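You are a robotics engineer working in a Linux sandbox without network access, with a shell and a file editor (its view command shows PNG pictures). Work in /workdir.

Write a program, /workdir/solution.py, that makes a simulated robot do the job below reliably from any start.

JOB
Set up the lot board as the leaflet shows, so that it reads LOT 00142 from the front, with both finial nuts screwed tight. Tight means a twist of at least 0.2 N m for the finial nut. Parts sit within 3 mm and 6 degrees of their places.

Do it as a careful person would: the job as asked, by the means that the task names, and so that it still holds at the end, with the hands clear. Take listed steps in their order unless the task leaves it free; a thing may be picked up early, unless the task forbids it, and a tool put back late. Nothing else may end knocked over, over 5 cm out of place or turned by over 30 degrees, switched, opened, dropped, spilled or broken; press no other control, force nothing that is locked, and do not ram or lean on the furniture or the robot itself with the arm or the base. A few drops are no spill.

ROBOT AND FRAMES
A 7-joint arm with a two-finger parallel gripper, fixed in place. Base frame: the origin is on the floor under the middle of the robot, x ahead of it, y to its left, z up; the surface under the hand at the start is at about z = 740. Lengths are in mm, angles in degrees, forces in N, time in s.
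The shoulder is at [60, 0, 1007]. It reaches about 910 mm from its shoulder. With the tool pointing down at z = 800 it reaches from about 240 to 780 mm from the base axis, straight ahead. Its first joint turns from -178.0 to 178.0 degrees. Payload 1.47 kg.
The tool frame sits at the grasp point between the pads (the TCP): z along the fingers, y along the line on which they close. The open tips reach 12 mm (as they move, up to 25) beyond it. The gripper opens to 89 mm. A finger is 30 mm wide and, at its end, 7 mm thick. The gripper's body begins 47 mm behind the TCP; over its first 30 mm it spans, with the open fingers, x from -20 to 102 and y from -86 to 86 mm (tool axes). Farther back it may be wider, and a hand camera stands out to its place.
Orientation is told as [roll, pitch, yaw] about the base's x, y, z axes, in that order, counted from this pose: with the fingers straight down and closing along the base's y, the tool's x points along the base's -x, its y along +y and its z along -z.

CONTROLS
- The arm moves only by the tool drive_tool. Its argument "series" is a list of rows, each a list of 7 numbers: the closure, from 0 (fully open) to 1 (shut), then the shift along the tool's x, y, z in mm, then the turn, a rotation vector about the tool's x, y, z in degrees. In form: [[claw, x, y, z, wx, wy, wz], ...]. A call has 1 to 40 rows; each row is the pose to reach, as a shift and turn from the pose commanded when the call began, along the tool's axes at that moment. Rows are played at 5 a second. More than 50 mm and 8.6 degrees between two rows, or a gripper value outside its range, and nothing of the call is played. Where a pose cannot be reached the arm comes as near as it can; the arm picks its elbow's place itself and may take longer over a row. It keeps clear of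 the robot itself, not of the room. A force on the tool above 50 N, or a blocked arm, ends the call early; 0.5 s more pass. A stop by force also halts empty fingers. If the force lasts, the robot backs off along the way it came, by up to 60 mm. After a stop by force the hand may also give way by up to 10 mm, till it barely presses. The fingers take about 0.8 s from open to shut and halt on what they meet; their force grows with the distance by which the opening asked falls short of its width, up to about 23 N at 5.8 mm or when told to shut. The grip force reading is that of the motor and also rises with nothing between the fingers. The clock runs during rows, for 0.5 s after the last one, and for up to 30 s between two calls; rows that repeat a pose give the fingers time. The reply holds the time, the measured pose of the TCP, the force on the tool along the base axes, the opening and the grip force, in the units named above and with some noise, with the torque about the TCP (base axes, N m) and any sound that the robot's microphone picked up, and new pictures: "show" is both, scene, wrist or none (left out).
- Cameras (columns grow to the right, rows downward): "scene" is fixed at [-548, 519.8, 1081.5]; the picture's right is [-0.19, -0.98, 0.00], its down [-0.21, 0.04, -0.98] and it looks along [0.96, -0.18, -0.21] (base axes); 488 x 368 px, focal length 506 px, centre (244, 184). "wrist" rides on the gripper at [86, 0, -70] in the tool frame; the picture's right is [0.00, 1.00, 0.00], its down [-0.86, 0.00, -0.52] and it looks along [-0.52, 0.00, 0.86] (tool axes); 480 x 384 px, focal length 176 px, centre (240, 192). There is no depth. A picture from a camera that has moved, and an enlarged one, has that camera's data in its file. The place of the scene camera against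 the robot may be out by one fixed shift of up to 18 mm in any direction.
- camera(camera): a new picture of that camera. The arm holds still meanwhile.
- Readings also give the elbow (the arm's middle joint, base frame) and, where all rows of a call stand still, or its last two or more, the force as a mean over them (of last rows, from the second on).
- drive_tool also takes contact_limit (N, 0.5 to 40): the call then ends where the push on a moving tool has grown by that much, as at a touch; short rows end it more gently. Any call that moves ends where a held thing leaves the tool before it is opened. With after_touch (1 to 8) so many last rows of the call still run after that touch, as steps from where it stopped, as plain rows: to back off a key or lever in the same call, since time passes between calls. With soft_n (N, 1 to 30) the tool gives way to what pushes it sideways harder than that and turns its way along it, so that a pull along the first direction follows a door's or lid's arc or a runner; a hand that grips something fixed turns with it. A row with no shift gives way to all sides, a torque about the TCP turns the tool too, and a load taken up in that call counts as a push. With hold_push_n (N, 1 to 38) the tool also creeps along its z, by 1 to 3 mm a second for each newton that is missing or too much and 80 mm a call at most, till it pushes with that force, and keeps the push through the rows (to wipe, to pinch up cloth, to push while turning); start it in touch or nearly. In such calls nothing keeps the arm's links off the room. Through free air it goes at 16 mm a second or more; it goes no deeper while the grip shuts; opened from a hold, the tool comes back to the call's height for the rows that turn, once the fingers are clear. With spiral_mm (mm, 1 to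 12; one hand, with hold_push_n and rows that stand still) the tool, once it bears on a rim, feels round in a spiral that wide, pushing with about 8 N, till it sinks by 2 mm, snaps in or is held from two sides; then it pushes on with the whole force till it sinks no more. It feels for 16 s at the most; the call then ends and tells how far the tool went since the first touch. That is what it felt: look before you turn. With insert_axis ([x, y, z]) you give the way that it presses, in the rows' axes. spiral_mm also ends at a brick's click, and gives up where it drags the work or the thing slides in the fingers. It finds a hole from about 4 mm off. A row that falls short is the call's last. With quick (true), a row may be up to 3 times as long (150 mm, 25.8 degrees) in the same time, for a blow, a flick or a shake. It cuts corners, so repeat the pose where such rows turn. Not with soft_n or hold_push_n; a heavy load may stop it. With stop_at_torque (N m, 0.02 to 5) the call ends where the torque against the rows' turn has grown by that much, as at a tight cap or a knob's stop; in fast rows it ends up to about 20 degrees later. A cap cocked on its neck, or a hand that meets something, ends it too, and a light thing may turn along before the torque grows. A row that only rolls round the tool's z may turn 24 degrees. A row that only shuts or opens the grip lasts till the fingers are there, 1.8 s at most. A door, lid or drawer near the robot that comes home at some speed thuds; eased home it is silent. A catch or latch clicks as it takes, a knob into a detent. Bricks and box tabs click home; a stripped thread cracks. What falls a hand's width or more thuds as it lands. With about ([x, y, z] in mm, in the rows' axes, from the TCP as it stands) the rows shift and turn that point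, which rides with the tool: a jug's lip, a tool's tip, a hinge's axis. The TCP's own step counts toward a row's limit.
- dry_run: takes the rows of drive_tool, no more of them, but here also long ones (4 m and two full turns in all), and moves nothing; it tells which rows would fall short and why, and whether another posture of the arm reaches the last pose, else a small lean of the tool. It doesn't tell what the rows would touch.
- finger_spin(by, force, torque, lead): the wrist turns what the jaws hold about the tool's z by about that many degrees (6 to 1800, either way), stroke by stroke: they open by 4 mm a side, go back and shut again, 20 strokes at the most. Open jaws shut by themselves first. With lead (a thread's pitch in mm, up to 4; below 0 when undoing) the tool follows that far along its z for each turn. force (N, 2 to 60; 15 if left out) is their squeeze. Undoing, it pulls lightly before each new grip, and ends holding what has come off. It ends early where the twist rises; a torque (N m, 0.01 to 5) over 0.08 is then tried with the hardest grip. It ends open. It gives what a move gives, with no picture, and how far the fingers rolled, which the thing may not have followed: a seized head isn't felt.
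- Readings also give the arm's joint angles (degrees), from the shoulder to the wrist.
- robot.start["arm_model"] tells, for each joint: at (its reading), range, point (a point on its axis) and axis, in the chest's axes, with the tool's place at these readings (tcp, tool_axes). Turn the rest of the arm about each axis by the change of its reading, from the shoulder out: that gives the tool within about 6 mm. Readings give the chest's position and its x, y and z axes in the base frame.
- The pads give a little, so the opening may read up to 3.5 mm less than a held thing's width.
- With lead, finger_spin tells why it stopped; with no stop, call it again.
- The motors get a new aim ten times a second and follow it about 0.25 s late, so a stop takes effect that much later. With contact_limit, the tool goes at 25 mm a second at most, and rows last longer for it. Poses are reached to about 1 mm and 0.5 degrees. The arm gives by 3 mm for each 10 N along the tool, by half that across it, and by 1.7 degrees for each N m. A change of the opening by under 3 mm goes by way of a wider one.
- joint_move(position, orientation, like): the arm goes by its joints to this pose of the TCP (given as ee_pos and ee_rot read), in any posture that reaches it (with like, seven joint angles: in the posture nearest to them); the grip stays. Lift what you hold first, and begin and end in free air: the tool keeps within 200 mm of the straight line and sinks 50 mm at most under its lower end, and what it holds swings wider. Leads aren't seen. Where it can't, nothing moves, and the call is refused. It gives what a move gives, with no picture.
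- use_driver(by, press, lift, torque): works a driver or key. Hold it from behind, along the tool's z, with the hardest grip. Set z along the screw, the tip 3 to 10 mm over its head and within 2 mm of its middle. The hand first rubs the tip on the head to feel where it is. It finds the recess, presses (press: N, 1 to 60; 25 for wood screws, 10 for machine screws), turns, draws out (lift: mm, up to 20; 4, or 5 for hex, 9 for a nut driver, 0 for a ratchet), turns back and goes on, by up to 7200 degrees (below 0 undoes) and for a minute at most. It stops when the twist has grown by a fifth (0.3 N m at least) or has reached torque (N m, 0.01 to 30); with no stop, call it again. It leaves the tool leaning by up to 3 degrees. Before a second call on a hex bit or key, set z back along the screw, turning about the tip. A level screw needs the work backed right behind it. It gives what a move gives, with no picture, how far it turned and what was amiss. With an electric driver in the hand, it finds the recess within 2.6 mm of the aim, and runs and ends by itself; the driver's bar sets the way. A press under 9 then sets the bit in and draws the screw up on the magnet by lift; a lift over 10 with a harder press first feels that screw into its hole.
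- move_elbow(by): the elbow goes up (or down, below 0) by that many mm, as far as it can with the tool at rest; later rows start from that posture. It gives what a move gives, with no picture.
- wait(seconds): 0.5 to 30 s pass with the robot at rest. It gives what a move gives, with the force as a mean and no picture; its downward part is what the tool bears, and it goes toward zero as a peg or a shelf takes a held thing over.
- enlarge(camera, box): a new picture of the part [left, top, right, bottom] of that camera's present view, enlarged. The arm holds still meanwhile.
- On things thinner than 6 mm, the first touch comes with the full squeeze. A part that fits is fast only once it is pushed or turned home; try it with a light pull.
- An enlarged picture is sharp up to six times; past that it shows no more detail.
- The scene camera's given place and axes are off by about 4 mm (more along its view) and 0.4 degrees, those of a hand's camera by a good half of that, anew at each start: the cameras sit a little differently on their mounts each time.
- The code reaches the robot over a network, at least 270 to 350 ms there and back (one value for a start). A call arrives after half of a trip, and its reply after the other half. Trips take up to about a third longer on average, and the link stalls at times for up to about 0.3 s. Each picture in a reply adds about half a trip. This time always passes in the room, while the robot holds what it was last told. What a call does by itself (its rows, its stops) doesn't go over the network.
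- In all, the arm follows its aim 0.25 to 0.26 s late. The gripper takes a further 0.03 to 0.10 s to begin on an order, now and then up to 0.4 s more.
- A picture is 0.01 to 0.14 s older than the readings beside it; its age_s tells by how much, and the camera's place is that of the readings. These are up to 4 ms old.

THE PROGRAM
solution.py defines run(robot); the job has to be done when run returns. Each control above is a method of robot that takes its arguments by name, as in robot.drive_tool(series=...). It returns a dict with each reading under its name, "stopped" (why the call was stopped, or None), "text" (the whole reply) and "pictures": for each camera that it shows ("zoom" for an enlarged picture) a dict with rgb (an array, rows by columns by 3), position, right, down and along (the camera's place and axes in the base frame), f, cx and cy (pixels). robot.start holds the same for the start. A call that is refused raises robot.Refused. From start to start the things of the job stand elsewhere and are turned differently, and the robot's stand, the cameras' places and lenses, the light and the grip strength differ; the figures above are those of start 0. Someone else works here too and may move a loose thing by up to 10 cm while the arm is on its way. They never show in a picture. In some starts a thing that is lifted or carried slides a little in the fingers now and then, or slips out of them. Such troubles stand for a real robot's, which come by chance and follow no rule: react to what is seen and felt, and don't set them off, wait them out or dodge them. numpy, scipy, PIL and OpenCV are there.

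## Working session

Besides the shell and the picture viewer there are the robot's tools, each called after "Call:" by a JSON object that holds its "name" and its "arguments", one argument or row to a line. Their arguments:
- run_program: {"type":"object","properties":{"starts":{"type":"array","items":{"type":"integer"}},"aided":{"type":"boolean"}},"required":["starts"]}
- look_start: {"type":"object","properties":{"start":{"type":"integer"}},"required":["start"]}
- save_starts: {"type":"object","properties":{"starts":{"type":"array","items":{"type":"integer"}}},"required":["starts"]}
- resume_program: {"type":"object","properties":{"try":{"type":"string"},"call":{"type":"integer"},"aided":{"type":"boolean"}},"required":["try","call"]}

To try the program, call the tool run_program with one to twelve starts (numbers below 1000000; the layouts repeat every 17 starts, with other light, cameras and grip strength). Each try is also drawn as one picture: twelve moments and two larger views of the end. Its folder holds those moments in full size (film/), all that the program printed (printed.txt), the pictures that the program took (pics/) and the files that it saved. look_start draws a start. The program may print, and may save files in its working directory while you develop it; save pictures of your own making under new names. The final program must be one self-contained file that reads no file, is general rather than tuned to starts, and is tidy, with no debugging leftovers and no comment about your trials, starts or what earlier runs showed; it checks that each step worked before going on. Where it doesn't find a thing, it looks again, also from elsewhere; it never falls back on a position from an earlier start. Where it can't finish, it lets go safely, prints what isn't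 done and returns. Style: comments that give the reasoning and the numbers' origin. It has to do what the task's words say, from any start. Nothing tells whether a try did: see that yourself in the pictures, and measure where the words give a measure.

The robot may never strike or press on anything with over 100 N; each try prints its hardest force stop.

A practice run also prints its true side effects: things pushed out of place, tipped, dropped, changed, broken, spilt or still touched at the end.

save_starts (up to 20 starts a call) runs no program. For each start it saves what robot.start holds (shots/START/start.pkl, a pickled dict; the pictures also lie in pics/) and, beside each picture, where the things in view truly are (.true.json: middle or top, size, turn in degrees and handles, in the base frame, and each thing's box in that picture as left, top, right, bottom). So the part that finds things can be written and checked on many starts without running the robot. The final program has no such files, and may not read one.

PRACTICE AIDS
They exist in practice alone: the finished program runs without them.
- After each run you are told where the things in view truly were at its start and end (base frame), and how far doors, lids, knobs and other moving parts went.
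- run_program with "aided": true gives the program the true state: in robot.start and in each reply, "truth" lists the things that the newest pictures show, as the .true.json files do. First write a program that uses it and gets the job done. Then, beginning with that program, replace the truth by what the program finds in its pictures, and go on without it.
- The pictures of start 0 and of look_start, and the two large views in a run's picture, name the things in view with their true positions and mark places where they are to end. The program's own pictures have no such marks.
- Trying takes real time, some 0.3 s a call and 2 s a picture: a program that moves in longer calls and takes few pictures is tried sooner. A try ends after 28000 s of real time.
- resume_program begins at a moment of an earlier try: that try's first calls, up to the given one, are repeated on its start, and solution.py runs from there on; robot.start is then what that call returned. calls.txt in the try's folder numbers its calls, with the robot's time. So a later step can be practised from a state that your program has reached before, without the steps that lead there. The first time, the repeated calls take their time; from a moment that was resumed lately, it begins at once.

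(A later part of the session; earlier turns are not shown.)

```bash
cd /workdir; sed -n 180,445p dev/p1_see.py
```

```text
    for x in (-STUD_X, STUD_X):
        boxes.append(box((x - 10.7, x + 10.7), 10.4, (25.7, 97)))
    for x in slot_x(np.arange(6) - 0.5):        # the brass strips flare forward at the top
        boxes.append(box((x - 8.1, x + 8.1), (-7, -3.3), (25.7, 65)))
        boxes.append(box((x - 8.1, x + 8.1), (-8.9, -5.2), (69, 70)))
    covers = [tile_box(slot_x(slot), SLOT_FLOOR) for slot in filled]
    if bar:
        covers.append(box(BAR_L / 2 + 1, BAR_T / 2 + 1, (POST_TOP - 1, POST_TOP + BAR_H)))
    return Shape(boxes, covers=covers)


def holder_length(places):
    return places * HOLDER_PITCH + 8


def holder_shape(places, tile_xs=()):
    half = holder_length(places) / 2
    boxes = [box(half, 25, (0, HOLDER_FLOOR))]
    boxes += [box(half, (side * 3.5, side * 16), (HOLDER_FLOOR, HOLDER_TOP)) for side in (-1, 1)]
    return Shape(boxes + [tile_box(x, HOLDER_FLOOR) for x in tile_xs])


TILE = Shape([tile_box()], spacing=1.5)
BAR = Shape([box(BAR_L / 2, BAR_T / 2, (0, BAR_H))],
            rings=[(x, 0, BAR_H, 5) for x in (-STUD_X, STUD_X)])
NUT = Shape(rods=[(0, 0, 12.8, 2, 14)], rings=[(0, 0, 1.4, 12.5), (0, 0, 16.2, 12.5)],
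            balls=[(0, 0, 23.3, 11.3)],
            hull=[apply(pose(yaw=yaw), [(12, 0, 0), (12.8, 0, 15.5), (11, 0, 26), (8, 0, 31.3), (3, 0, 34.2)])
                  for yaw in range(0, 360, 30)])


def tip_reach(opening):
    """How far the fingertips lie beyond the TCP: 24.5 mm when near shut, 12 when open."""
    return np.interp(opening, [30, 50, 70, 89], [24.5, 23, 19, 12])


def hand_boxes(opening):
    """Fingers, knuckles and palm in the tool frame, as far as the camera sees them."""
    tip, half = tip_reach(opening), opening / 2
    boxes = [box(40, 75, (-120, -47))]
    for side in (-1, 1):
        boxes.append(box(17, (side * (half - 0.5), side * (half + 11)), (-50, tip + 1.5)))
        boxes.append(box(22, (side * (half + 1), side * (half + 24)), (-50, tip - 28)))
        boxes.append(box(22, (side * 12, side * (half + 55)), (-60, tip - 52)))
    return boxes


# ---------------------------------------------------------------- pictures
def ramp(value, zero, one):
    return np.clip((value - zero) / (one - zero), 0, 1)


# How much a colour (brightness, red over green, green over blue, each as a logarithm
# and less the table's) looks like a material. Each ramp lies between the values
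# measured on that material and on the one most like it.
MATERIALS = {
    "table": lambda l, a, b: ramp(np.hypot(a, b), 0.09, 0.05),
    "dark wood": lambda l, a, b: (ramp(a, 0.05, 0.11) * ramp(b, 0.2, 0.13) * ramp(b, -0.2, -0.13)),
    "light wood": lambda l, a, b: (ramp(a, 0.07, 0.12) * ramp(b, 0.11, 0.18) * ramp(b, 0.45, 0.35)),
    "brass": lambda l, a, b: ramp(b, 0.28, 0.42) * ramp(a, -0.1, 0.0) * ramp(a, 0.38, 0.28),
    "paper": lambda l, a, b: (ramp(b, -0.02, -0.06) * ramp(l, -0.45, -0.25)
                              * ramp(np.hypot(a, b), 0.3, 0.22) * ramp(a, 0.06, 0.02)),
}


def tile_colour(digit):
    if digit == "0":
        return MATERIALS["paper"]
    low, high, least = TILE_HUES[digit]

    def likeness(l, a, b):
        hue = np.degrees(np.arctan2(b, a))
        return ramp(np.minimum(hue - low, high - hue), -2, 2) * ramp(np.hypot(a, b) - least, -0.04, 0.04)
    return likeness


MATERIALS.update({digit: tile_colour(digit) for digit in ["0", *TILE_HUES]})


class Optics:
    """What is learnt about this camera: its error on the mount and the table's tint in it."""

    def __init__(self):
        self.mount = np.zeros(6)
        self.tint = None


class View:
    """One wrist picture, with the hand's pose and opening at that time."""

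    def __init__(self, picture, tool, opening, optics):
        self.tool, self.optics = tool, optics
        self.f, self.centre = picture["f"], np.array([picture["cx"], picture["cy"]])
        self.given = np.eye(4)
        self.given[:3] = np.column_stack([picture[k] for k in ("right", "down", "along", "position")])
        logs = np.log(cv2.GaussianBlur(picture["rgb"].astype(np.float32), (0, 0), 0.7) + 8)
        self.colour = np.dstack([logs.mean(2), logs[..., 0] - logs[..., 1], logs[..., 1] - logs[..., 2]])
        self.size = np.array(self.colour.shape[1::-1])
        self.screens = [(tool, hand_boxes(opening))]        # poses and boxes that block the view

    def camera(self, mount=None):
        return self.given @ nudge(self.optics.mount if mount is None else mount)

    def eye(self):
        return self.camera()[:3, 3]

    def project(self, points, mount=None):
        """Pixels and depths."""
        local = apply(inv(self.camera(mount)), points)
        return self.centre + self.f * local[:, :2] / np.maximum(local[:, 2:], 1.0), local[:, 2]

    def shows(self, points, margin=2):
        """Which points lie in the picture and not behind the hand."""
        pixels, depth = self.project(points)
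        seen = (depth > 20) & (pixels > margin).all(1) & (pixels < self.size - margin).all(1)
        for T, boxes in self.screens:
            seen[seen] = ~hidden(apply(inv(T), points[seen]), boxes, apply(inv(T), self.eye()))
        return seen

    def sample(self, pixels):
        """Colours at a 2-D array of pixel positions (a pixel's middle is at .5)."""
        pixels = (pixels - 0.5).astype(np.float32)
        return cv2.remap(self.colour, pixels[..., 0], pixels[..., 1], cv2.INTER_LINEAR,
                         borderMode=cv2.BORDER_REPLICATE)

    def colours(self, points):
        """Colours at these points less the table's, whose brightness varies by picture."""
        thin = self.colour[::4, ::4].reshape(-1, 3)
        table = np.linalg.norm(thin[:, 1:] - self.optics.tint[1:], axis=1) < 0.04
        level = np.median(thin[table, 0]) if table.mean() > 0.03 else self.optics.tint[0]
        pixels = self.project(points)[0]
        padded = np.resize(pixels, (len(pixels) // 1000 + 1, 1000, 2))   # remap wants a sheet
        return self.sample(padded).reshape(-1, 3)[:len(pixels)] - [level, *self.optics.tint[1:]]


def table_tint(colours):
    """The commonest tan among these colours; floor, walls and paper are all greyer."""
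    tan = colours[(colours[:, 2] > 0.08) & (colours[:, 2] < 0.45) & (colours[:, 0] > 4.2)]
    if len(tan) < 20:
        return np.median(colours, 0)
    tint = np.percentile(tan, [50, 70], axis=0)[[0, 0, 1], [0, 1, 2]]
    for _ in range(6):
        distance = np.linalg.norm(tan[:, 1:] - tint[1:], axis=1)
        tint = np.median(tan[distance <= max(0.035, distance.min())], 0)
    return tint


def likeness(views, points, *materials):
    """For each material how much each point looks like it, over the views; NaN if unseen."""
    total, count = np.zeros((len(materials), len(points))), np.zeros(len(points))
    for view in views:
        seen = view.shows(points)
        if seen.any():
            colours = view.colours(points[seen]).T
            total[:, seen] += [MATERIALS[name](*colours) for name in materials]
            count += seen
    return total / np.where(count > 0, count, np.nan)


def share(views, points, material):
    """The share of the points seen that look like the material; 0 if few are seen."""
    values = likeness(views, points, material)[0]
    return np.nanmean(values) if np.isfinite(values).mean() > 0.25 else 0.0


# ---------------------------------------------------------------- exact places: edges
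def find_edges(view, shape, T, reach):
    """For each outline point in view, the nearest clear edge within reach (mm) across it."""
    points, tangents = shape.outline(apply(inv(T), view.eye()))
    world = apply(T, points)
    pixels, depth = view.project(world)
    along = view.project(apply(T, points + tangents))[0] - pixels
    length = np.linalg.norm(along, axis=1)
    keep = view.shows(world, margin=4) & (length * depth / view.f > 0.25)    # not seen end on
    if not keep.any():
        return None
    points, pixels, scale = points[keep], pixels[keep], depth[keep] / view.f
    along = along[keep] / length[keep, None]
    across = along[:, ::-1] * [-1, 1]
    radius = np.clip(reach / scale, 2, 40)[:, None]
    steps = np.arange(-np.ceil(radius.max()) - 1.5, np.ceil(radius.max()) + 1.6, 0.5)
    line = pixels[:, None] + across[:, None] * steps[:, None]
    profile = np.mean([view.sample(line + k * along[:, None]) for k in (-1.5, 0, 1.5)], 0)
    # Shadows change only the brightness, so a change of colour counts for more.
    slope = np.linalg.norm((profile[:, 2:] - profile[:, :-2]) * [1, 2, 2], axis=2)
    before, here, after = slope[:, :-2], slope[:, 1:-1], slope[:, 2:]
    steps = steps[2:-2]
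    peak = (here >= before) & (here > after) & (here > 0.035) & (np.abs(steps) <= radius)
    score = peak * np.minimum(here, 0.25) * np.exp(-(steps / radius) ** 2)
    pick = np.arange(len(score)), score.argmax(1)
    bend = np.minimum(before[pick] - 2 * here[pick] + after[pick], -1e-6)
    offset = steps[pick[1]] + 0.25 * (before[pick] - after[pick]) / bend
    return dict(view=view, points=points, found=score[pick] > 0, across=across, scale=scale,
                target=pixels + across * offset[:, None])


ON_TABLE, UPRIGHT, SLIDING, LOOSE = (0, 1, 5), (0, 1), (2,), range(6)      # free parts of a nudge


def fit(views, shape, T, free=ON_TABLE, reaches=(5, 3, 2, 1), calibrate=False):
    """Moves the pose until the shape's edges lie on the pictures' edges.

    Returns the pose and its support: the share of the outline that has an edge right on
    it. As a long thing fits its own long edges anywhere, each free shift gets its own share
    and their geometric mean counts. With calibrate, the camera's error on its mount is solved for as well.
    """
    optics, free = views[0].optics, list(free)
    for reach in reaches:
        matches = [m for m in (find_edges(view, shape, T, reach) for view in views) if m]
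        if sum(m["found"].sum() for m in matches) < 8:
            return T, 0.0
        found = np.concatenate([m["found"] for m in matches])

        def unpack(x):
            step = np.zeros(6)
            step[free] = x[:len(free)]
            return T @ nudge(step), optics.mount + (x[len(free):] if calibrate else 0)

        def misses(moved, mount=None):
            return np.concatenate([((m["view"].project(apply(moved, m["points"]), mount)[0] - m["target"])
                                    * m["across"]).sum(1) * m["scale"] for m in matches])

        def costs(x):
            # Weak pulls keep what the pictures don't fix; the mount is good to
            # some 3 mm and 0.3 degrees.
            moved, mount = unpack(x)
            return np.r_[misses(moved, mount)[found], 0.05 * x, mount * [0.1, 0.1, 0.1, 1, 1, 1] * calibrate]

        T, optics.mount = unpack(least_squares(costs, np.zeros(len(free) + 6 * calibrate), loss="cauchy",
                                               f_scale=reach / 4, max_nfev=15).x)
    left = misses(T)
    close = found & (np.abs(left) < np.maximum(0.6, 0.8 * np.concatenate([m["scale"] for m in matches])))
    weights = [(misses(T @ shift(*np.eye(3)[k])) - left) ** 2 + 1e-9 for k in free if k < 3]
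    shares = [np.average(close, weights=w) for w in weights]
    return T, np.prod(shares) ** (1 / len(shares))


def fit_near(views, shape, T, free, reaches, xs=(0,), ys=(0,), zs=(0,)):
    """The best fit from several starts, since parallel edges can catch a single one."""
    return max((fit(views, shape, T @ shift(*start), free, reaches) for start in lattice(xs, ys, zs)),
               key=lambda result: result[1])


def hole_centre(view, T):
    """The point, within 5 mm of T, round which the colours change in rings; None if there is none.

    A chamfered hole shows several rims, 4 to 6 mm from its middle, and a fit of one circle
    would catch different ones on different sides.
    """
    ticks = np.arange(-12, 12.05, 0.1)
    points = apply(T, lattice(ticks, ticks, [0]))
    patch = view.colours(points).reshape(len(ticks), -1, 3).astype(np.float32)
    radius = np.hypot(*np.meshgrid(ticks, ticks))
    rings = [np.float32(abs(radius - r) < 0.15) for r in np.arange(3.8, 6.2, 0.3)]
    means = [cv2.filter2D(patch, -1, ring / ring.sum()) for ring in rings]
    contrast = np.sqrt((np.diff(means, axis=0) ** 2).sum((0, 3))) * (radius < 5)
    return points[contrast.argmax()] if contrast.max() > 0.3 else None      # holes 0.5 up, wood 0.1


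def stud_centre(view, T):
    """The middle of the brightest brass near T; None if that isn't a stud's top.

    The flat top has 27 square mm; where no light glances off it, the whole stud's 50 look alike.
    """
    disc = lattice(*[np.arange(-7, 7.1, 0.2)] * 2, [0])
    disc = disc[np.hypot(*disc.T[:2]) < 7]
```

```bash
cd /workdir; sed -n 1,480p dev/p3_job.py
```

```text
# ---------------------------------------------------------------- the job
ABOVE = TABLE + 210       # TCP height at which the fingertips clear the finished board by 25 mm
PITCH, THREAD = 1.25, 7.3   # the M8 stud's pitch, and how far the nut screws down it
TWIST = 0.3               # N m; half as much again as the job asks
NUT_GRIP = 27.5           # TCP over the nut's underside
SIGHT_RANGE = 275.0       # camera over what it measures: 0.26 mm a pixel, with the hand clear of all
INKED = 0.35              # log brightness by which a digit's strokes are darker than its tile, at least
LOOK_LEAN = 18.0          # puts what is right under the camera well above the fingers in its picture


class Part:
    """A loose part: how it looks, how it is gripped, and where it is."""

    def __init__(self, name, material, shape, thickness, grips, T):
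        self.name, self.material, self.shape = name, material, shape
        self.bounds = np.array([shape.hull.min(0) - 1, shape.hull.max(0) + 1])
        self.thickness = thickness
        self.grips = grips          # possible tool poses in the part's own frame, while it stands
        self.T = T
        self.in_hand = None         # its pose in the tool frame, once it has been gripped
        self.lost = False           # it is no longer known to stand at T


def pinch(height, yaw, lean, thickness, x=0.0):
    """A grip whose fingertips, 30 mm wide, have their lowest corner at this height."""
    return (pose(yaw=yaw) @ hand((x, 0, height + 15 * abs(np.sin(np.radians(lean)))), 0, lean)
            @ shift(z=-tip_reach(thickness)))


def tile_part(digit, T):
    # The deepest grip ends 10 mm over the holder's rails and is the firmest; the others keep
    # the hand higher where it must. Leaning along the tile gains reach.
    grips = [pinch(TILE_H - depth, yaw, lean, TILE_T, -depth / 2 * np.sin(np.radians(lean)))
             for depth in (44, 32, 20) for lean in (0, 12, 20) for yaw in (0, 180)]
    return Part(f"tile {digit}", digit, TILE, TILE_T, grips, T)


def bar_part(T):
    # Leaning 30 degrees and 20 mm off the middle, the camera keeps one hole in view
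    # while the bar is held. The pads' middle is 18 mm up, their lowest corner 2.
    grips = [pose(yaw=yaw) @ hand((-20, 0, 19), 0, 30) @ shift(z=-15) for yaw in (0, 180)]
    return Part("header bar", "dark wood", BAR, BAR_T, grips, T)


def nut_part(T):
    # The pads take the drum, with their lowest corner 3 mm over its underside. Leaning
    # keeps the hand off the frame where a nut stands close to it.
    grips = [pinch(3, yaw, lean, NUT_D) for lean in (0, -15) for yaw in range(0, 360, 15)]
    return Part("finial nut", "brass", NUT, NUT_D, grips, T)


def missing(part):
    part.lost = True
    return part


# For a part that has fallen over: the widths by which it can be held along its axes, points
# 1 mm apart in what the pads can bear on, and the ways to set it down with what each costs.
WIDTHS = {TILE: {0: TILE_W, 1: TILE_T, 2: TILE_H}, NUT: {0: NUT_D}}
CORES = {TILE: lattice(np.arange(-19.5, 20), np.arange(-2.5, 3), np.arange(0.5, TILE_H)),
         NUT: lattice(np.arange(-12.5, 13), np.arange(-1.5, 2), np.arange(1.5, 16))}
RESTS = {TILE: [(0, np.eye(4)), (40, pose((0, -36, 3), roll=-90)), (70, pose((0, 36, 3), roll=90))],
         NUT: [(0, np.eye(4)), (40, pose((0, -17, 13), roll=-90))]}


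def fingertips(T, opening):
    """The outer corners of the fingertips, allowing for 5 mm of travel."""
    return apply(T, lattice([-15, 15], np.array([-1, 1]) * (opening / 2 + 12), [tip_reach(opening)]))


def over_table(T, opening):
    """Whether the hand leans no further than the arm can follow, and its body clears the table."""
    body = hand_hull(opening)
    return T[2, 2] < -0.47 and apply(T, body[body[:, 2] < 0])[:, 2].min() > TABLE + 6


def side_grips(part):
    """Grips on a part that lies anyhow, as (tool pose, width, square mm under each pad)."""
    core = apply(part.T, CORES[part.shape])
    centre = core.mean(0)
    for axis, width in WIDTHS[part.shape].items():
        across = part.T[:3, axis]
        if abs(across[2]) > 0.4:
            continue
        for y in (across, -across):
            square = pose(centre, np.degrees(np.arctan2(-y[0], y[1])), roll=np.degrees(np.arcsin(y[2])))
            for along, lean, _ in lattice(np.arange(-18, 19, 6), np.arange(-60, 61, 15), [0]):
                T = square @ hand((along, 0, 0), 0, lean) @ shift(z=-tip_reach(width))
                sink = fingertips(T, width)[:, 2].min() - max(TABLE + 1.2, centre[2] - 12)
                T = shift(*-sink * square[:3, 2] / square[2, 2]) @ T
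                x, _, z = apply(inv(T), core).T
                area = np.sum((abs(x) < 15) & (z < tip_reach(width))) / width
                if area > 15 and over_table(T, width + 16):
                    yield T, width, area


def same_place(A, B):
    """Within what the job allows: 3 mm and 6 degrees."""
    return gap(A, B) < 3 and np.linalg.norm(six_of(inv(A) @ B)[3:]) < 6


def between(left, right):
    """The pose on the table midway between two points, with x from the first to the second."""
    return pose((*(left + right)[:2] / 2, TABLE), np.degrees(np.arctan2(*(right - left)[1::-1])))


class Job:
    def __init__(self, robot):
        self.robot, self.arm = robot, Arm(robot)
        self.arm.learn_camera()
        self.frame = self.leaflet = self.bar = None
        self.nuts, self.holders, self.walls = [], [], []
        self.tile = self.nut = None     # the ones being set
        self.filled, self.bar_on = set(), False
        self.holders_lost = False
        self.blocked = []               # hand poses at which something was in the way

    # ------------------------------------------------------------ keeping clear
    def obstacles(self, skip=()):
        """Poses and boxes. skip holds parts, "frame" or "holders"."""
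        things = [(shift(*SHOULDER, TABLE), box(70, 70, (0, 330)))]       # the robot's own column
        things += [(T, box(2000, (0, 500), 2000)) for T in self.walls]
        if self.frame is not None and "frame" not in skip:
            things += [(self.frame, part) for part in (
                box(165, 48, (0, 14)), box(156, 19, (0, 26)), box(156, 11, (0, POST_TOP + BAR_H * self.bar_on)))]
            things += [(self.frame, box((x - 13, x + 13), 13, (0, STUD_TOP + 21 * self.bar_on)))
                       for x in (-STUD_X, STUD_X)]
        for T, places, tiles in self.holders * ("holders" not in skip):
            things.append((T, box(holder_length(places) / 2, 25, (0, HOLDER_TOP))))
            things += [(T, tile_box(x, HOLDER_FLOOR)) for _, x in tiles]
        things += [(part.T, part.bounds) for part in [self.bar, *self.nuts]
                   if part and not part.lost and part not in skip and part is not self.arm.load]
        if self.leaflet is not None:
            things.append((self.leaflet @ pose(roll=-SHEET_LEAN), box(SHEET_W / 2, (0, 90), (0, SHEET_H))))
        return things

    def clearance(self, points, skip=()):
        least = 100.0
        for T, (low, high) in self.obstacles(skip):
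            local = apply(inv(T), points)
            least = min(least, np.linalg.norm(local - np.clip(local, low, high), axis=1).min())
        return least

    def strain(self, T, opening, skip=(), wanted=30):
        """How bad a hand pose is: near to other things, or near to an end of the arm's range."""
        room = self.clearance(apply(T, hand_hull(opening)), skip)
        roll, far = abs(wrist_roll(T)), stretch(at_height(T, max(T[2, 3], ABOVE - 40)))
        return (max(0, wanted - room) ** 2 / 3 + max(0, roll - 140) ** 2 / 6 + roll / 90
                + max(0, far - 612, 270 - stretch(T)) ** 2 / 10)

    def safe_height(self, T):
        """The TCP height at which hand and load, even if it slides, clear all on the table."""
        load = self.arm.load
        if not load:
            return ABOVE
        lowest = apply(T @ load.in_hand, corners(load.bounds))[:, 2].min()
        return max(ABOVE, T[2, 3] - lowest + TABLE + STUD_TOP + 21 * self.bar_on + 35)

    def travel(self, goal):
        """Up, round, and to the goal or the safe height over it, whichever is higher."""
        arm = self.arm
        # Joints 1 and 3 creep against each other from move to move, till one is at its end.
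        first, _, third = arm.reply["joint angles"][:3]
        if abs(first) > 170 or (not arm.load and max(abs(first - polar(arm.T)[1]), abs(third)) > 70):
            note('stand up', arm.reply["joint angles"], stretch(arm.T))
            self.stand_up(476, 1080)        # there they are in line, and turn back with the hand at rest
        if arm.T[2, 3] < self.safe_height(arm.T) - 5:
            arm.free_line(at_height(arm.T, self.safe_height(arm.T)))
        goal = at_height(goal, max(goal[2, 3], self.safe_height(goal)))
        hull = hand_hull(arm.opening)
        if arm.load:
            hull = np.vstack([hull, apply(arm.load.in_hand, np.linspace(*arm.load.bounds, 20)),
                              apply(arm.load.in_hand, corners(arm.load.bounds))])
        paths = [arm.swing_path(goal, inset) for inset in (0, 50, 100, 150)]
        rooms = [np.array([self.clearance(apply(T, hull), ["frame"]) for T in path]) for path in paths]
        best = np.argmin([np.mean(np.maximum(0, 40 - room) ** 2) + k for k, room in enumerate(rooms)])
        if rooms[best].min() < 3:
            raise Trouble("there is no clear way for the hand")
        if arm.follow(paths[best]):
            raise Trouble(f"a move was stopped: {arm.reply['stopped']}")

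    def look_down(self, spots, points=None, yaw=None, height=303.0, lean=LOOK_LEAN):
        """Brings the camera over one of the spots, in the easiest pose that shows the points."""
        arm, points = self.arm, spots if points is None else points

        def cost(T):
            turn = wrist_roll(T) - wrist_roll(arm.T) if yaw is None else 6 * wrap(yaw_of(T) - yaw)
            return (self.strain(T, arm.opening, ["frame"], 55) + 40 * (1 - arm.would_show(T, points))
                    + abs(turn) / 30)

        self.travel(min((hand((*spot[:2], TABLE + height), (yaw or 0) + turn, lean) @ shift(*-CAMERA_ON_HAND)
                         for spot in spots for turn in range(0, 360, 15)), key=cost))

    # ------------------------------------------------------------ finding things
    def survey_view(self, bearing, radius=300.0, z=1170.0):
        """A picture outwards over the table. At this radius the hand stays near the robot."""
        options = [hand(from_polar(r, bearing, z), bearing + 180, 26) for r in radius - np.arange(0, 100, 20)]
        self.travel(min(options, key=lambda T: self.strain(T, FULL_OPENING, wanted=40) - polar(T)[0] / 20))
        return self.arm.look()

    def stand_up(self, radius, z):
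        """Goes up to this radius and height, and into the elbow-up posture that wrist_roll assumes."""
        arm = self.arm
        bearing = polar(arm.T)[1]
        if self.frame is not None:      # keep off the walls
            bearing = np.clip(bearing, *polar(self.frame)[1] + np.array([-15, 15]))
        place = from_polar(radius, bearing, z)
        try:
            arm.free_line(at_height(arm.T, z))
        except Trouble:         # with joint 1 at its end, the way across is the only one
            if arm.T[2, 3] < self.safe_height(arm.T) - 20:
                raise
        arm.free_line(shift(*(place - arm.T[:3, 3])) @ arm.T)
        posture = np.array([bearing, (radius - 476) / 6, 0, 105, 0, 90, 0])

        def take(like):
            return arm.ask(self.robot.joint_move, position=place.tolist(), like=like.tolist(),
                           orientation=[0, 0, wrap(bearing + 180)])
        try:
            take(posture)
        except Trouble:         # too far for one move
            take((posture + arm.reply["joint angles"]) / 2)
            take(posture)

    def sweep(self):
        """Looks round until the frame shows; returns the views by their bearing."""
        optics, first = self.arm.optics, polar(self.arm.T)[1]
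        views, bearing = {}, first
        for _ in range(8):
            view = views[bearing] = self.survey_view(bearing)
            optics.tint = table_tint(np.vstack([v.colour[::4, ::4].reshape(-1, 3) for v in views.values()]))
            self.frame = find_frame(Plan([view], from_polar(450, bearing, 0), 400), frame_shape())
            if self.frame is not None:
                return views
            # Go on at the side that shows more dark wood, but in the end try both.
            ends = min(views), max(views)
            wood = [share([views[end]], lattice([0], [0], [0]) + [
                from_polar(r, end + side * a, TABLE) for r in range(280, 700, 10) for a in range(0, 40)],
                "dark wood") for end, side in zip(ends, (-1, 1))]
            right = (wood[0] > wood[1] and ends[0] > first - 80) or ends[1] > first + 80
            bearing = ends[0] - 30 if right else ends[1] + 30
        raise GiveUp("the lot board frame isn't to be seen")

    def survey(self):
        """Finds all the things. Where one is missing, looks further round and from elsewhere."""
        self.stand_up(300, 1170)
        seen = self.sweep()
        middle = polar(self.frame)[1]
        views = [view for bearing, view in seen.items() if abs(bearing - middle) < 65]
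        ring = apply(self.frame, lattice(np.arange(-200, 201, 5), [-90, -70, 70, 90], [0]))
        colours = np.vstack([view.sample(view.project(ring[view.shows(ring)])[0][None])[0]
                             for view in views if view.shows(ring).any()])
        self.arm.optics.tint = table_tint(colours)
        for offsets, radius, z in (((-35, 0, 35), 300, 1170), ((-55, -18, 18, 55), 340, 1200)):
            wanted = [middle + d for d in offsets
                      if radius != 300 or min(abs(middle + d - b) for b in seen) > 10]
            views += [self.survey_view(b, radius, z)
                      for b in sorted(wanted, reverse=polar(self.arm.T)[1] > middle)]
            plan = Plan(views, from_polar(400, middle, 0), 560)
            frame = find_frame(Plan(views, self.frame[:2, 3], 280), frame_shape())   # one view may show only part
            self.frame = self.frame if frame is None else frame
            plan.take(self.frame, 165, 48)
            self.leaflet = find_leaflet(plan)
            if self.leaflet is not None:
                plan.take(self.leaflet, SHEET_W / 2 + 5, (5, 200))
                for view in views:
                    view.screens.append((self.leaflet @ pose(roll=-SHEET_LEAN) @ shift(z=-5),
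                                         [box(SHEET_W / 2 + 12, (0, 1), (0, SHEET_H + 20))]))
            bar, nuts, self.holders = find_bar(plan), find_nuts(plan), find_holders(plan)
            self.bar = missing(bar_part(self.frame)) if bar is None else bar_part(bar)
            self.nuts = [nut_part(T) for T in nuts] + [missing(nut_part(self.frame)) for _ in range(2 - len(nuts))]
            ends = [apply(T, lattice([-1, 1], [0], [0]) * holder_length(n) / 2) for T, n, _ in self.holders]
            self.walls = find_walls(plan, np.vstack([apply(self.frame, corners(box(165, 48, 0))), *ends]))
            if bar is not None and len(nuts) == len(self.holders) == 2 and self.leaflet is not None:
                break
        note('survey', len(views), 'frame', tell(self.frame), 'bar', tell(self.bar.T), 'nuts', *[tell(T) for T in nuts], 'leaflet', tell(self.leaflet))
        note('walls', *[(round(yaw_of(w), 1), round(-inv(w)[1, 3])) for w in self.walls])
        note('holders', *[(tell(T).round().tolist(), p, [(d, int(x)) for d, x in tiles]) for T, p, tiles in self.holders])
        if len(self.holders) < 2:
            raise Trouble("a tile holder isn't to be seen")

    def plan_round(self, T, turn):
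        """Fresh pictures of the place round a thing, from a side that changes with each turn."""
        bearing = polar(T)[1]
        offsets, radius, z = (((-12, 12), 320, 1170), ((-30, 0, 30), 340, 1200), ((-45, -15, 15, 45), 290, 1130))[turn]
        plan = Plan([self.survey_view(bearing + d, radius, z) for d in offsets], T[:2, 3], 330 + 100 * turn)
        if self.leaflet is not None:
            plan.take(self.leaflet, SHEET_W / 2 + 5, (5, 400))
        return plan

    def search(self, name, T, finder):
        """Looks for a thing that isn't where it was, up to three times."""
        for turn in range(3):
            found = finder(self.plan_round(T, turn))
            if found is not None:
                note('found again', name)
                return found
        raise GiveUp(f"the {name} isn't to be seen")

    def board(self):
        return frame_shape(self.filled, self.bar_on)

    def calibrate(self):
        """Sees the frame from both ends, two heights and two leans, which gives the camera's error too."""
        optics, views = self.arm.optics, []
        for turn, x, height, lean in ((0, -70, 290, 0), (0, 70, 390, 32), (180, 70, 390, 0), (180, -70, 310, 32)):
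            self.look_down(apply(self.frame, [(x, 0, 0)]), None, yaw_of(self.frame) + turn, height, lean)
            views.append(self.arm.look(apply(self.frame, corners(box(165, 48, (0, 70)))), 15))
            views.append(self.arm.look(apply(self.frame, corners(box((x - 35, x + 35), 45, (20, 72)))), 10))
        results = []
        for y in (0, -5, 5, -10, 10):
            optics.mount = np.zeros(6)
            T, support = fit(views, self.board(), self.frame @ shift(y=y), reaches=(8, 5, 4, 3, 2, 1.5, 1),
                             calibrate=True)
            note('calibrate', y, tell(T), support, optics.mount, front_brass(views, T))
            # A fit on the wrong edges has under half the support, and no brass where the strips
            # are. The task puts the camera's error at a few mm and tenths of a degree.
            if support > 0.6 and front_brass(views, T) > 0.25 and np.abs(optics.mount[3:]).max() < 0.8:
                self.frame = T
                return
        optics.mount = np.zeros(6)
        self.find_frame_again()
        raise Trouble("the frame wasn't where it had been seen")

    def find_frame_again(self):
        self.frame = self.search("frame", self.frame, lambda plan: find_frame(plan, self.board()))

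    def check_frame(self, area, slack=0.0):
        """Measures the frame from where the hand is; tells whether it is still about there.

        A pose that is known better than this look can tell is kept, up to a slack in mm.
        """
        views = [self.arm.look(apply(self.frame, corners(part)), 8) for part in (box(165, 48, (0, 90)), area)]
        T, support = fit(views, self.board(), self.frame, reaches=(3, 2, 1.5, 1))
        if support < 0.65:
            T, support = fit_near(views, self.board(), self.frame, ON_TABLE, (6, 4, 2, 1.5, 1), (-6, 0, 6), (-6, 0, 6))
        note('  frame', tell(T), support, six_of(inv(self.frame) @ T)[[0, 1, 5]])
        if support > 0.5 and gap(T, self.frame) + 2.5 * abs(wrap(yaw_of(T) - yaw_of(self.frame))) > slack:
            self.frame = T
        return support > 0.5

    def sight(self, centre_of, T, yaw):
        """A stud's or a hole's place, seen from straight above, where its height does no harm.

        Things that must meet are seen from the same distance and with the hand turned as it will be
        for gripping or placing, so the camera's errors cancel. None if the thing doesn't show.
        """
        self.look_down([T[:3, 3]], None, yaw, T[2, 3] - TABLE + SIGHT_RANGE)
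        found = centre_of(self.arm.look([T[:3, 3]], 15), T)
        note('  sight', centre_of.__name__, None if found is None else apply(inv(T), found)[:2])
        return found

    def sight_stud(self, x, yaw):
        for _ in range(2):
            stud = self.sight(stud_centre, self.frame @ shift(x, 0, STUD_TOP), yaw)
            if stud is not None:
                return stud
            if not self.check_frame(box((x - 50, x + 50), 50, (0, POST_TOP))):
                self.find_frame_again()
        raise Trouble("a stud can't be made out")

    # ------------------------------------------------------------ picking and placing
    def was_blocked(self, goal):
        misses = [six_of(inv(T) @ goal) for T in self.blocked]
        return any(np.linalg.norm(miss[:3]) < 15 and np.linalg.norm(miss[3:]) < 35 for miss in misses)

    def choose_grip(self, part, place=None):
        opening, height = part.thickness + 16, part.T[2, 3] - TABLE
        grips, skip = part.grips, [part]
        if part.shape is TILE and height > SLOT_FLOOR - 3:
            skip.append("frame")
            grips = [grip for grip in grips if fingertips(grip, TILE_T)[:, 2].min() + height > SLOT_MOUTH]
        elif part.shape is TILE and height > 3:
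            skip.append("holders")

        def cost(grip):
            total = self.strain(part.T @ grip, opening, skip) + 100 * self.was_blocked(part.T @ grip)
            if place is not None:
                total += self.strain(place @ grip, opening, [part, "frame"])
            return total + 60 * (1 + grip[2, 2]) + 2 * grip[2, 3]       # upright and deep, if it can be
        grip = min(grips, key=cost)
        note('  grip', part.name, grip[2, 3], grip[2, 2], cost(grip) - 2 * grip[2, 3], self.clearance(apply(part.T @ grip, hand_hull(opening)), skip), 'roll', wrist_roll(part.T @ grip), None if place is None else wrist_roll(place @ grip))
        return grip

    def views_of(self, part):
        views = [self.arm.look(apply(part.T, corners(part.bounds)), 15)]
        if part.shape is BAR:
            holes = apply(part.T, lattice([-STUD_X, STUD_X], [0], [BAR_H]))
            views += [self.arm.look([hole], 26) for hole in holes[views[0].shows(holes)]]
        if part.shape is TILE:
            views[0].screens += [(T, holder_shape(places, [x for _, x in tiles]).boxes)
                                 for T, places, tiles in self.holders] + [(self.frame, self.board().boxes)]
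        return views

    def lose(self, part, why):
        part.lost = True
        raise Trouble(f"the {part.name} {why}")

    def stands_near(self, part):
        """Fits the part, from a place that is good to some 10 mm, in pictures from above."""
        views = self.views_of(part)
        T, support = fit_near(views, part.shape, part.T, ON_TABLE if part.shape is BAR else UPRIGHT,
                              (5, 3, 2, 1), (0, -7, 7), (0, -5, 5))
        top = {TILE: lattice(np.arange(-17, 18, 2), [-1, 1], [TILE_H]),
               BAR: lattice(np.arange(-130, 131, 4), [-8, 8], [BAR_H]),
               NUT: lattice([-6, 0, 6], [-6, 0, 6], [25])}[part.shape]
        colour = share(views, apply(T, top), part.material)
        note('  measure', part.name, tell(T), support, colour, six_of(inv(part.T) @ T)[[0, 1, 5]], 'true', true_off(self.arm, T, part))
        if support < 0.55 or colour < 0.3:
            return False
        part.T = T
        return True

    def pick(self, part, grip):
        """Measures a standing part and takes it."""
        arm, yaw = self.arm, yaw_of(part.T @ grip)
        if part.shape is BAR:
            holes = [self.sight(hole_centre, part.T @ shift(x, 0, BAR_H), yaw) for x in (-STUD_X, STUD_X)]
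            if any(hole is None for hole in holes) or abs(np.linalg.norm(holes[0] - holes[1]) - 2 * STUD_X) > 3:
                self.lose(part, "isn't where it was")
            note('  holes', np.linalg.norm(holes[0] - holes[1]), six_of(inv(part.T) @ between(*holes))[[0, 1, 5]], 'true', true_off(arm, between(*holes), part))
            part.T = between(*holes)
        else:
            self.look_down([part.T[:3, 3]], apply(part.T, corners(part.bounds)), yaw)
            if not self.stands_near(part):
                self.lose(part, "isn't where it was")
        self.approach(part, part.T @ grip, part.thickness)
        # A last look with the fingertips just over the part, in case it has been moved.
        T, support = fit(self.views_of(part), part.shape, part.T, UPRIGHT, (3, 2, 1))
        note('  last look', support, six_of(inv(part.T) @ T)[:2])
        if support < 0.45 or gap(T, part.T) > 2.5:
            self.lose(part, "has moved")
        self.grasp(part, part.T @ grip, part.thickness)

    def approach(self, part, goal, width):
        """Brings the fingers, open by 8 mm on each side, to 40 mm over a grip."""
        self.arm.open_to(width + 16)
        self.travel(goal)
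        if self.arm.line(raised(goal, 40), 10, contact_limit=5):
            self.blocked.append(goal)
            self.lose(part, "has something in the way over it")

    def grasp(self, part, goal, width):
        arm = self.arm
        arm.settle(raised(goal, 38), within=1.0)
        if arm.line(goal, 5, contact_limit=4) and arm.T[2, 3] > goal[2, 3] + 2:
            self.blocked.append(goal)
            self.lose(part, "was in the fingers' way")
        arm.settle(goal)
        arm.open_to(0)
        note('  gripped', arm.opening, six_of(inv(goal) @ arm.T), arm.reply['wrist_force'])
        if abs(arm.opening - width + 1) > 3:
            arm.open_to(width + 16)
            self.lose(part, "wasn't between the fingers")
        # The pads centre and square the part across themselves; the rest stays as it stood.
        off = six_of(inv(arm.T) @ goal) * [1, 0, 1, 0, 1, 0]
        part.in_hand, arm.load, arm.held_at = nudge(off) @ inv(goal) @ part.T, part, arm.opening
        arm.free_line(raised(arm.T, 30), 6)

    def measure_held(self):
        """Finds how far the part has slid down in the fingers."""
        arm, part = self.arm, self.arm.load
        T = arm.T @ part.in_hand
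        if part.shape is BAR:
            views = [arm.picture((120, 0, 360, 192)), arm.picture((200, 0, 280, 64))]
        else:
            views = [arm.look(apply(T, corners(part.bounds) - [0, 0, 6]), 12)]
        for view in views:
            view.screens.pop()
        slid, support = fit(views, part.shape, T, SLIDING, (3, 2, 1))
        far, far_support = fit_near(views, part.shape, T, SLIDING, (3, 2, 1), zs=(-4, -8, -12, -16))
        note('  held', part.name, six_of(inv(T) @ slid)[2], support, 'far', six_of(inv(T) @ far)[2], far_support, arm.opening, 'true', true_off(arm, T, part))
        if far_support > support + 0.15:        # print and shadows have edges too
            slid, support = far, far_support
        if support > 0.5 and slid[2, 3] < T[2, 3] - 3:      # less is within this look's error
            part.in_hand = inv(arm.T) @ slid

    def carry(self, spot, area, slack=0.0):
        """Carries the load over its spot on the frame, measuring frame and load on the way."""
```

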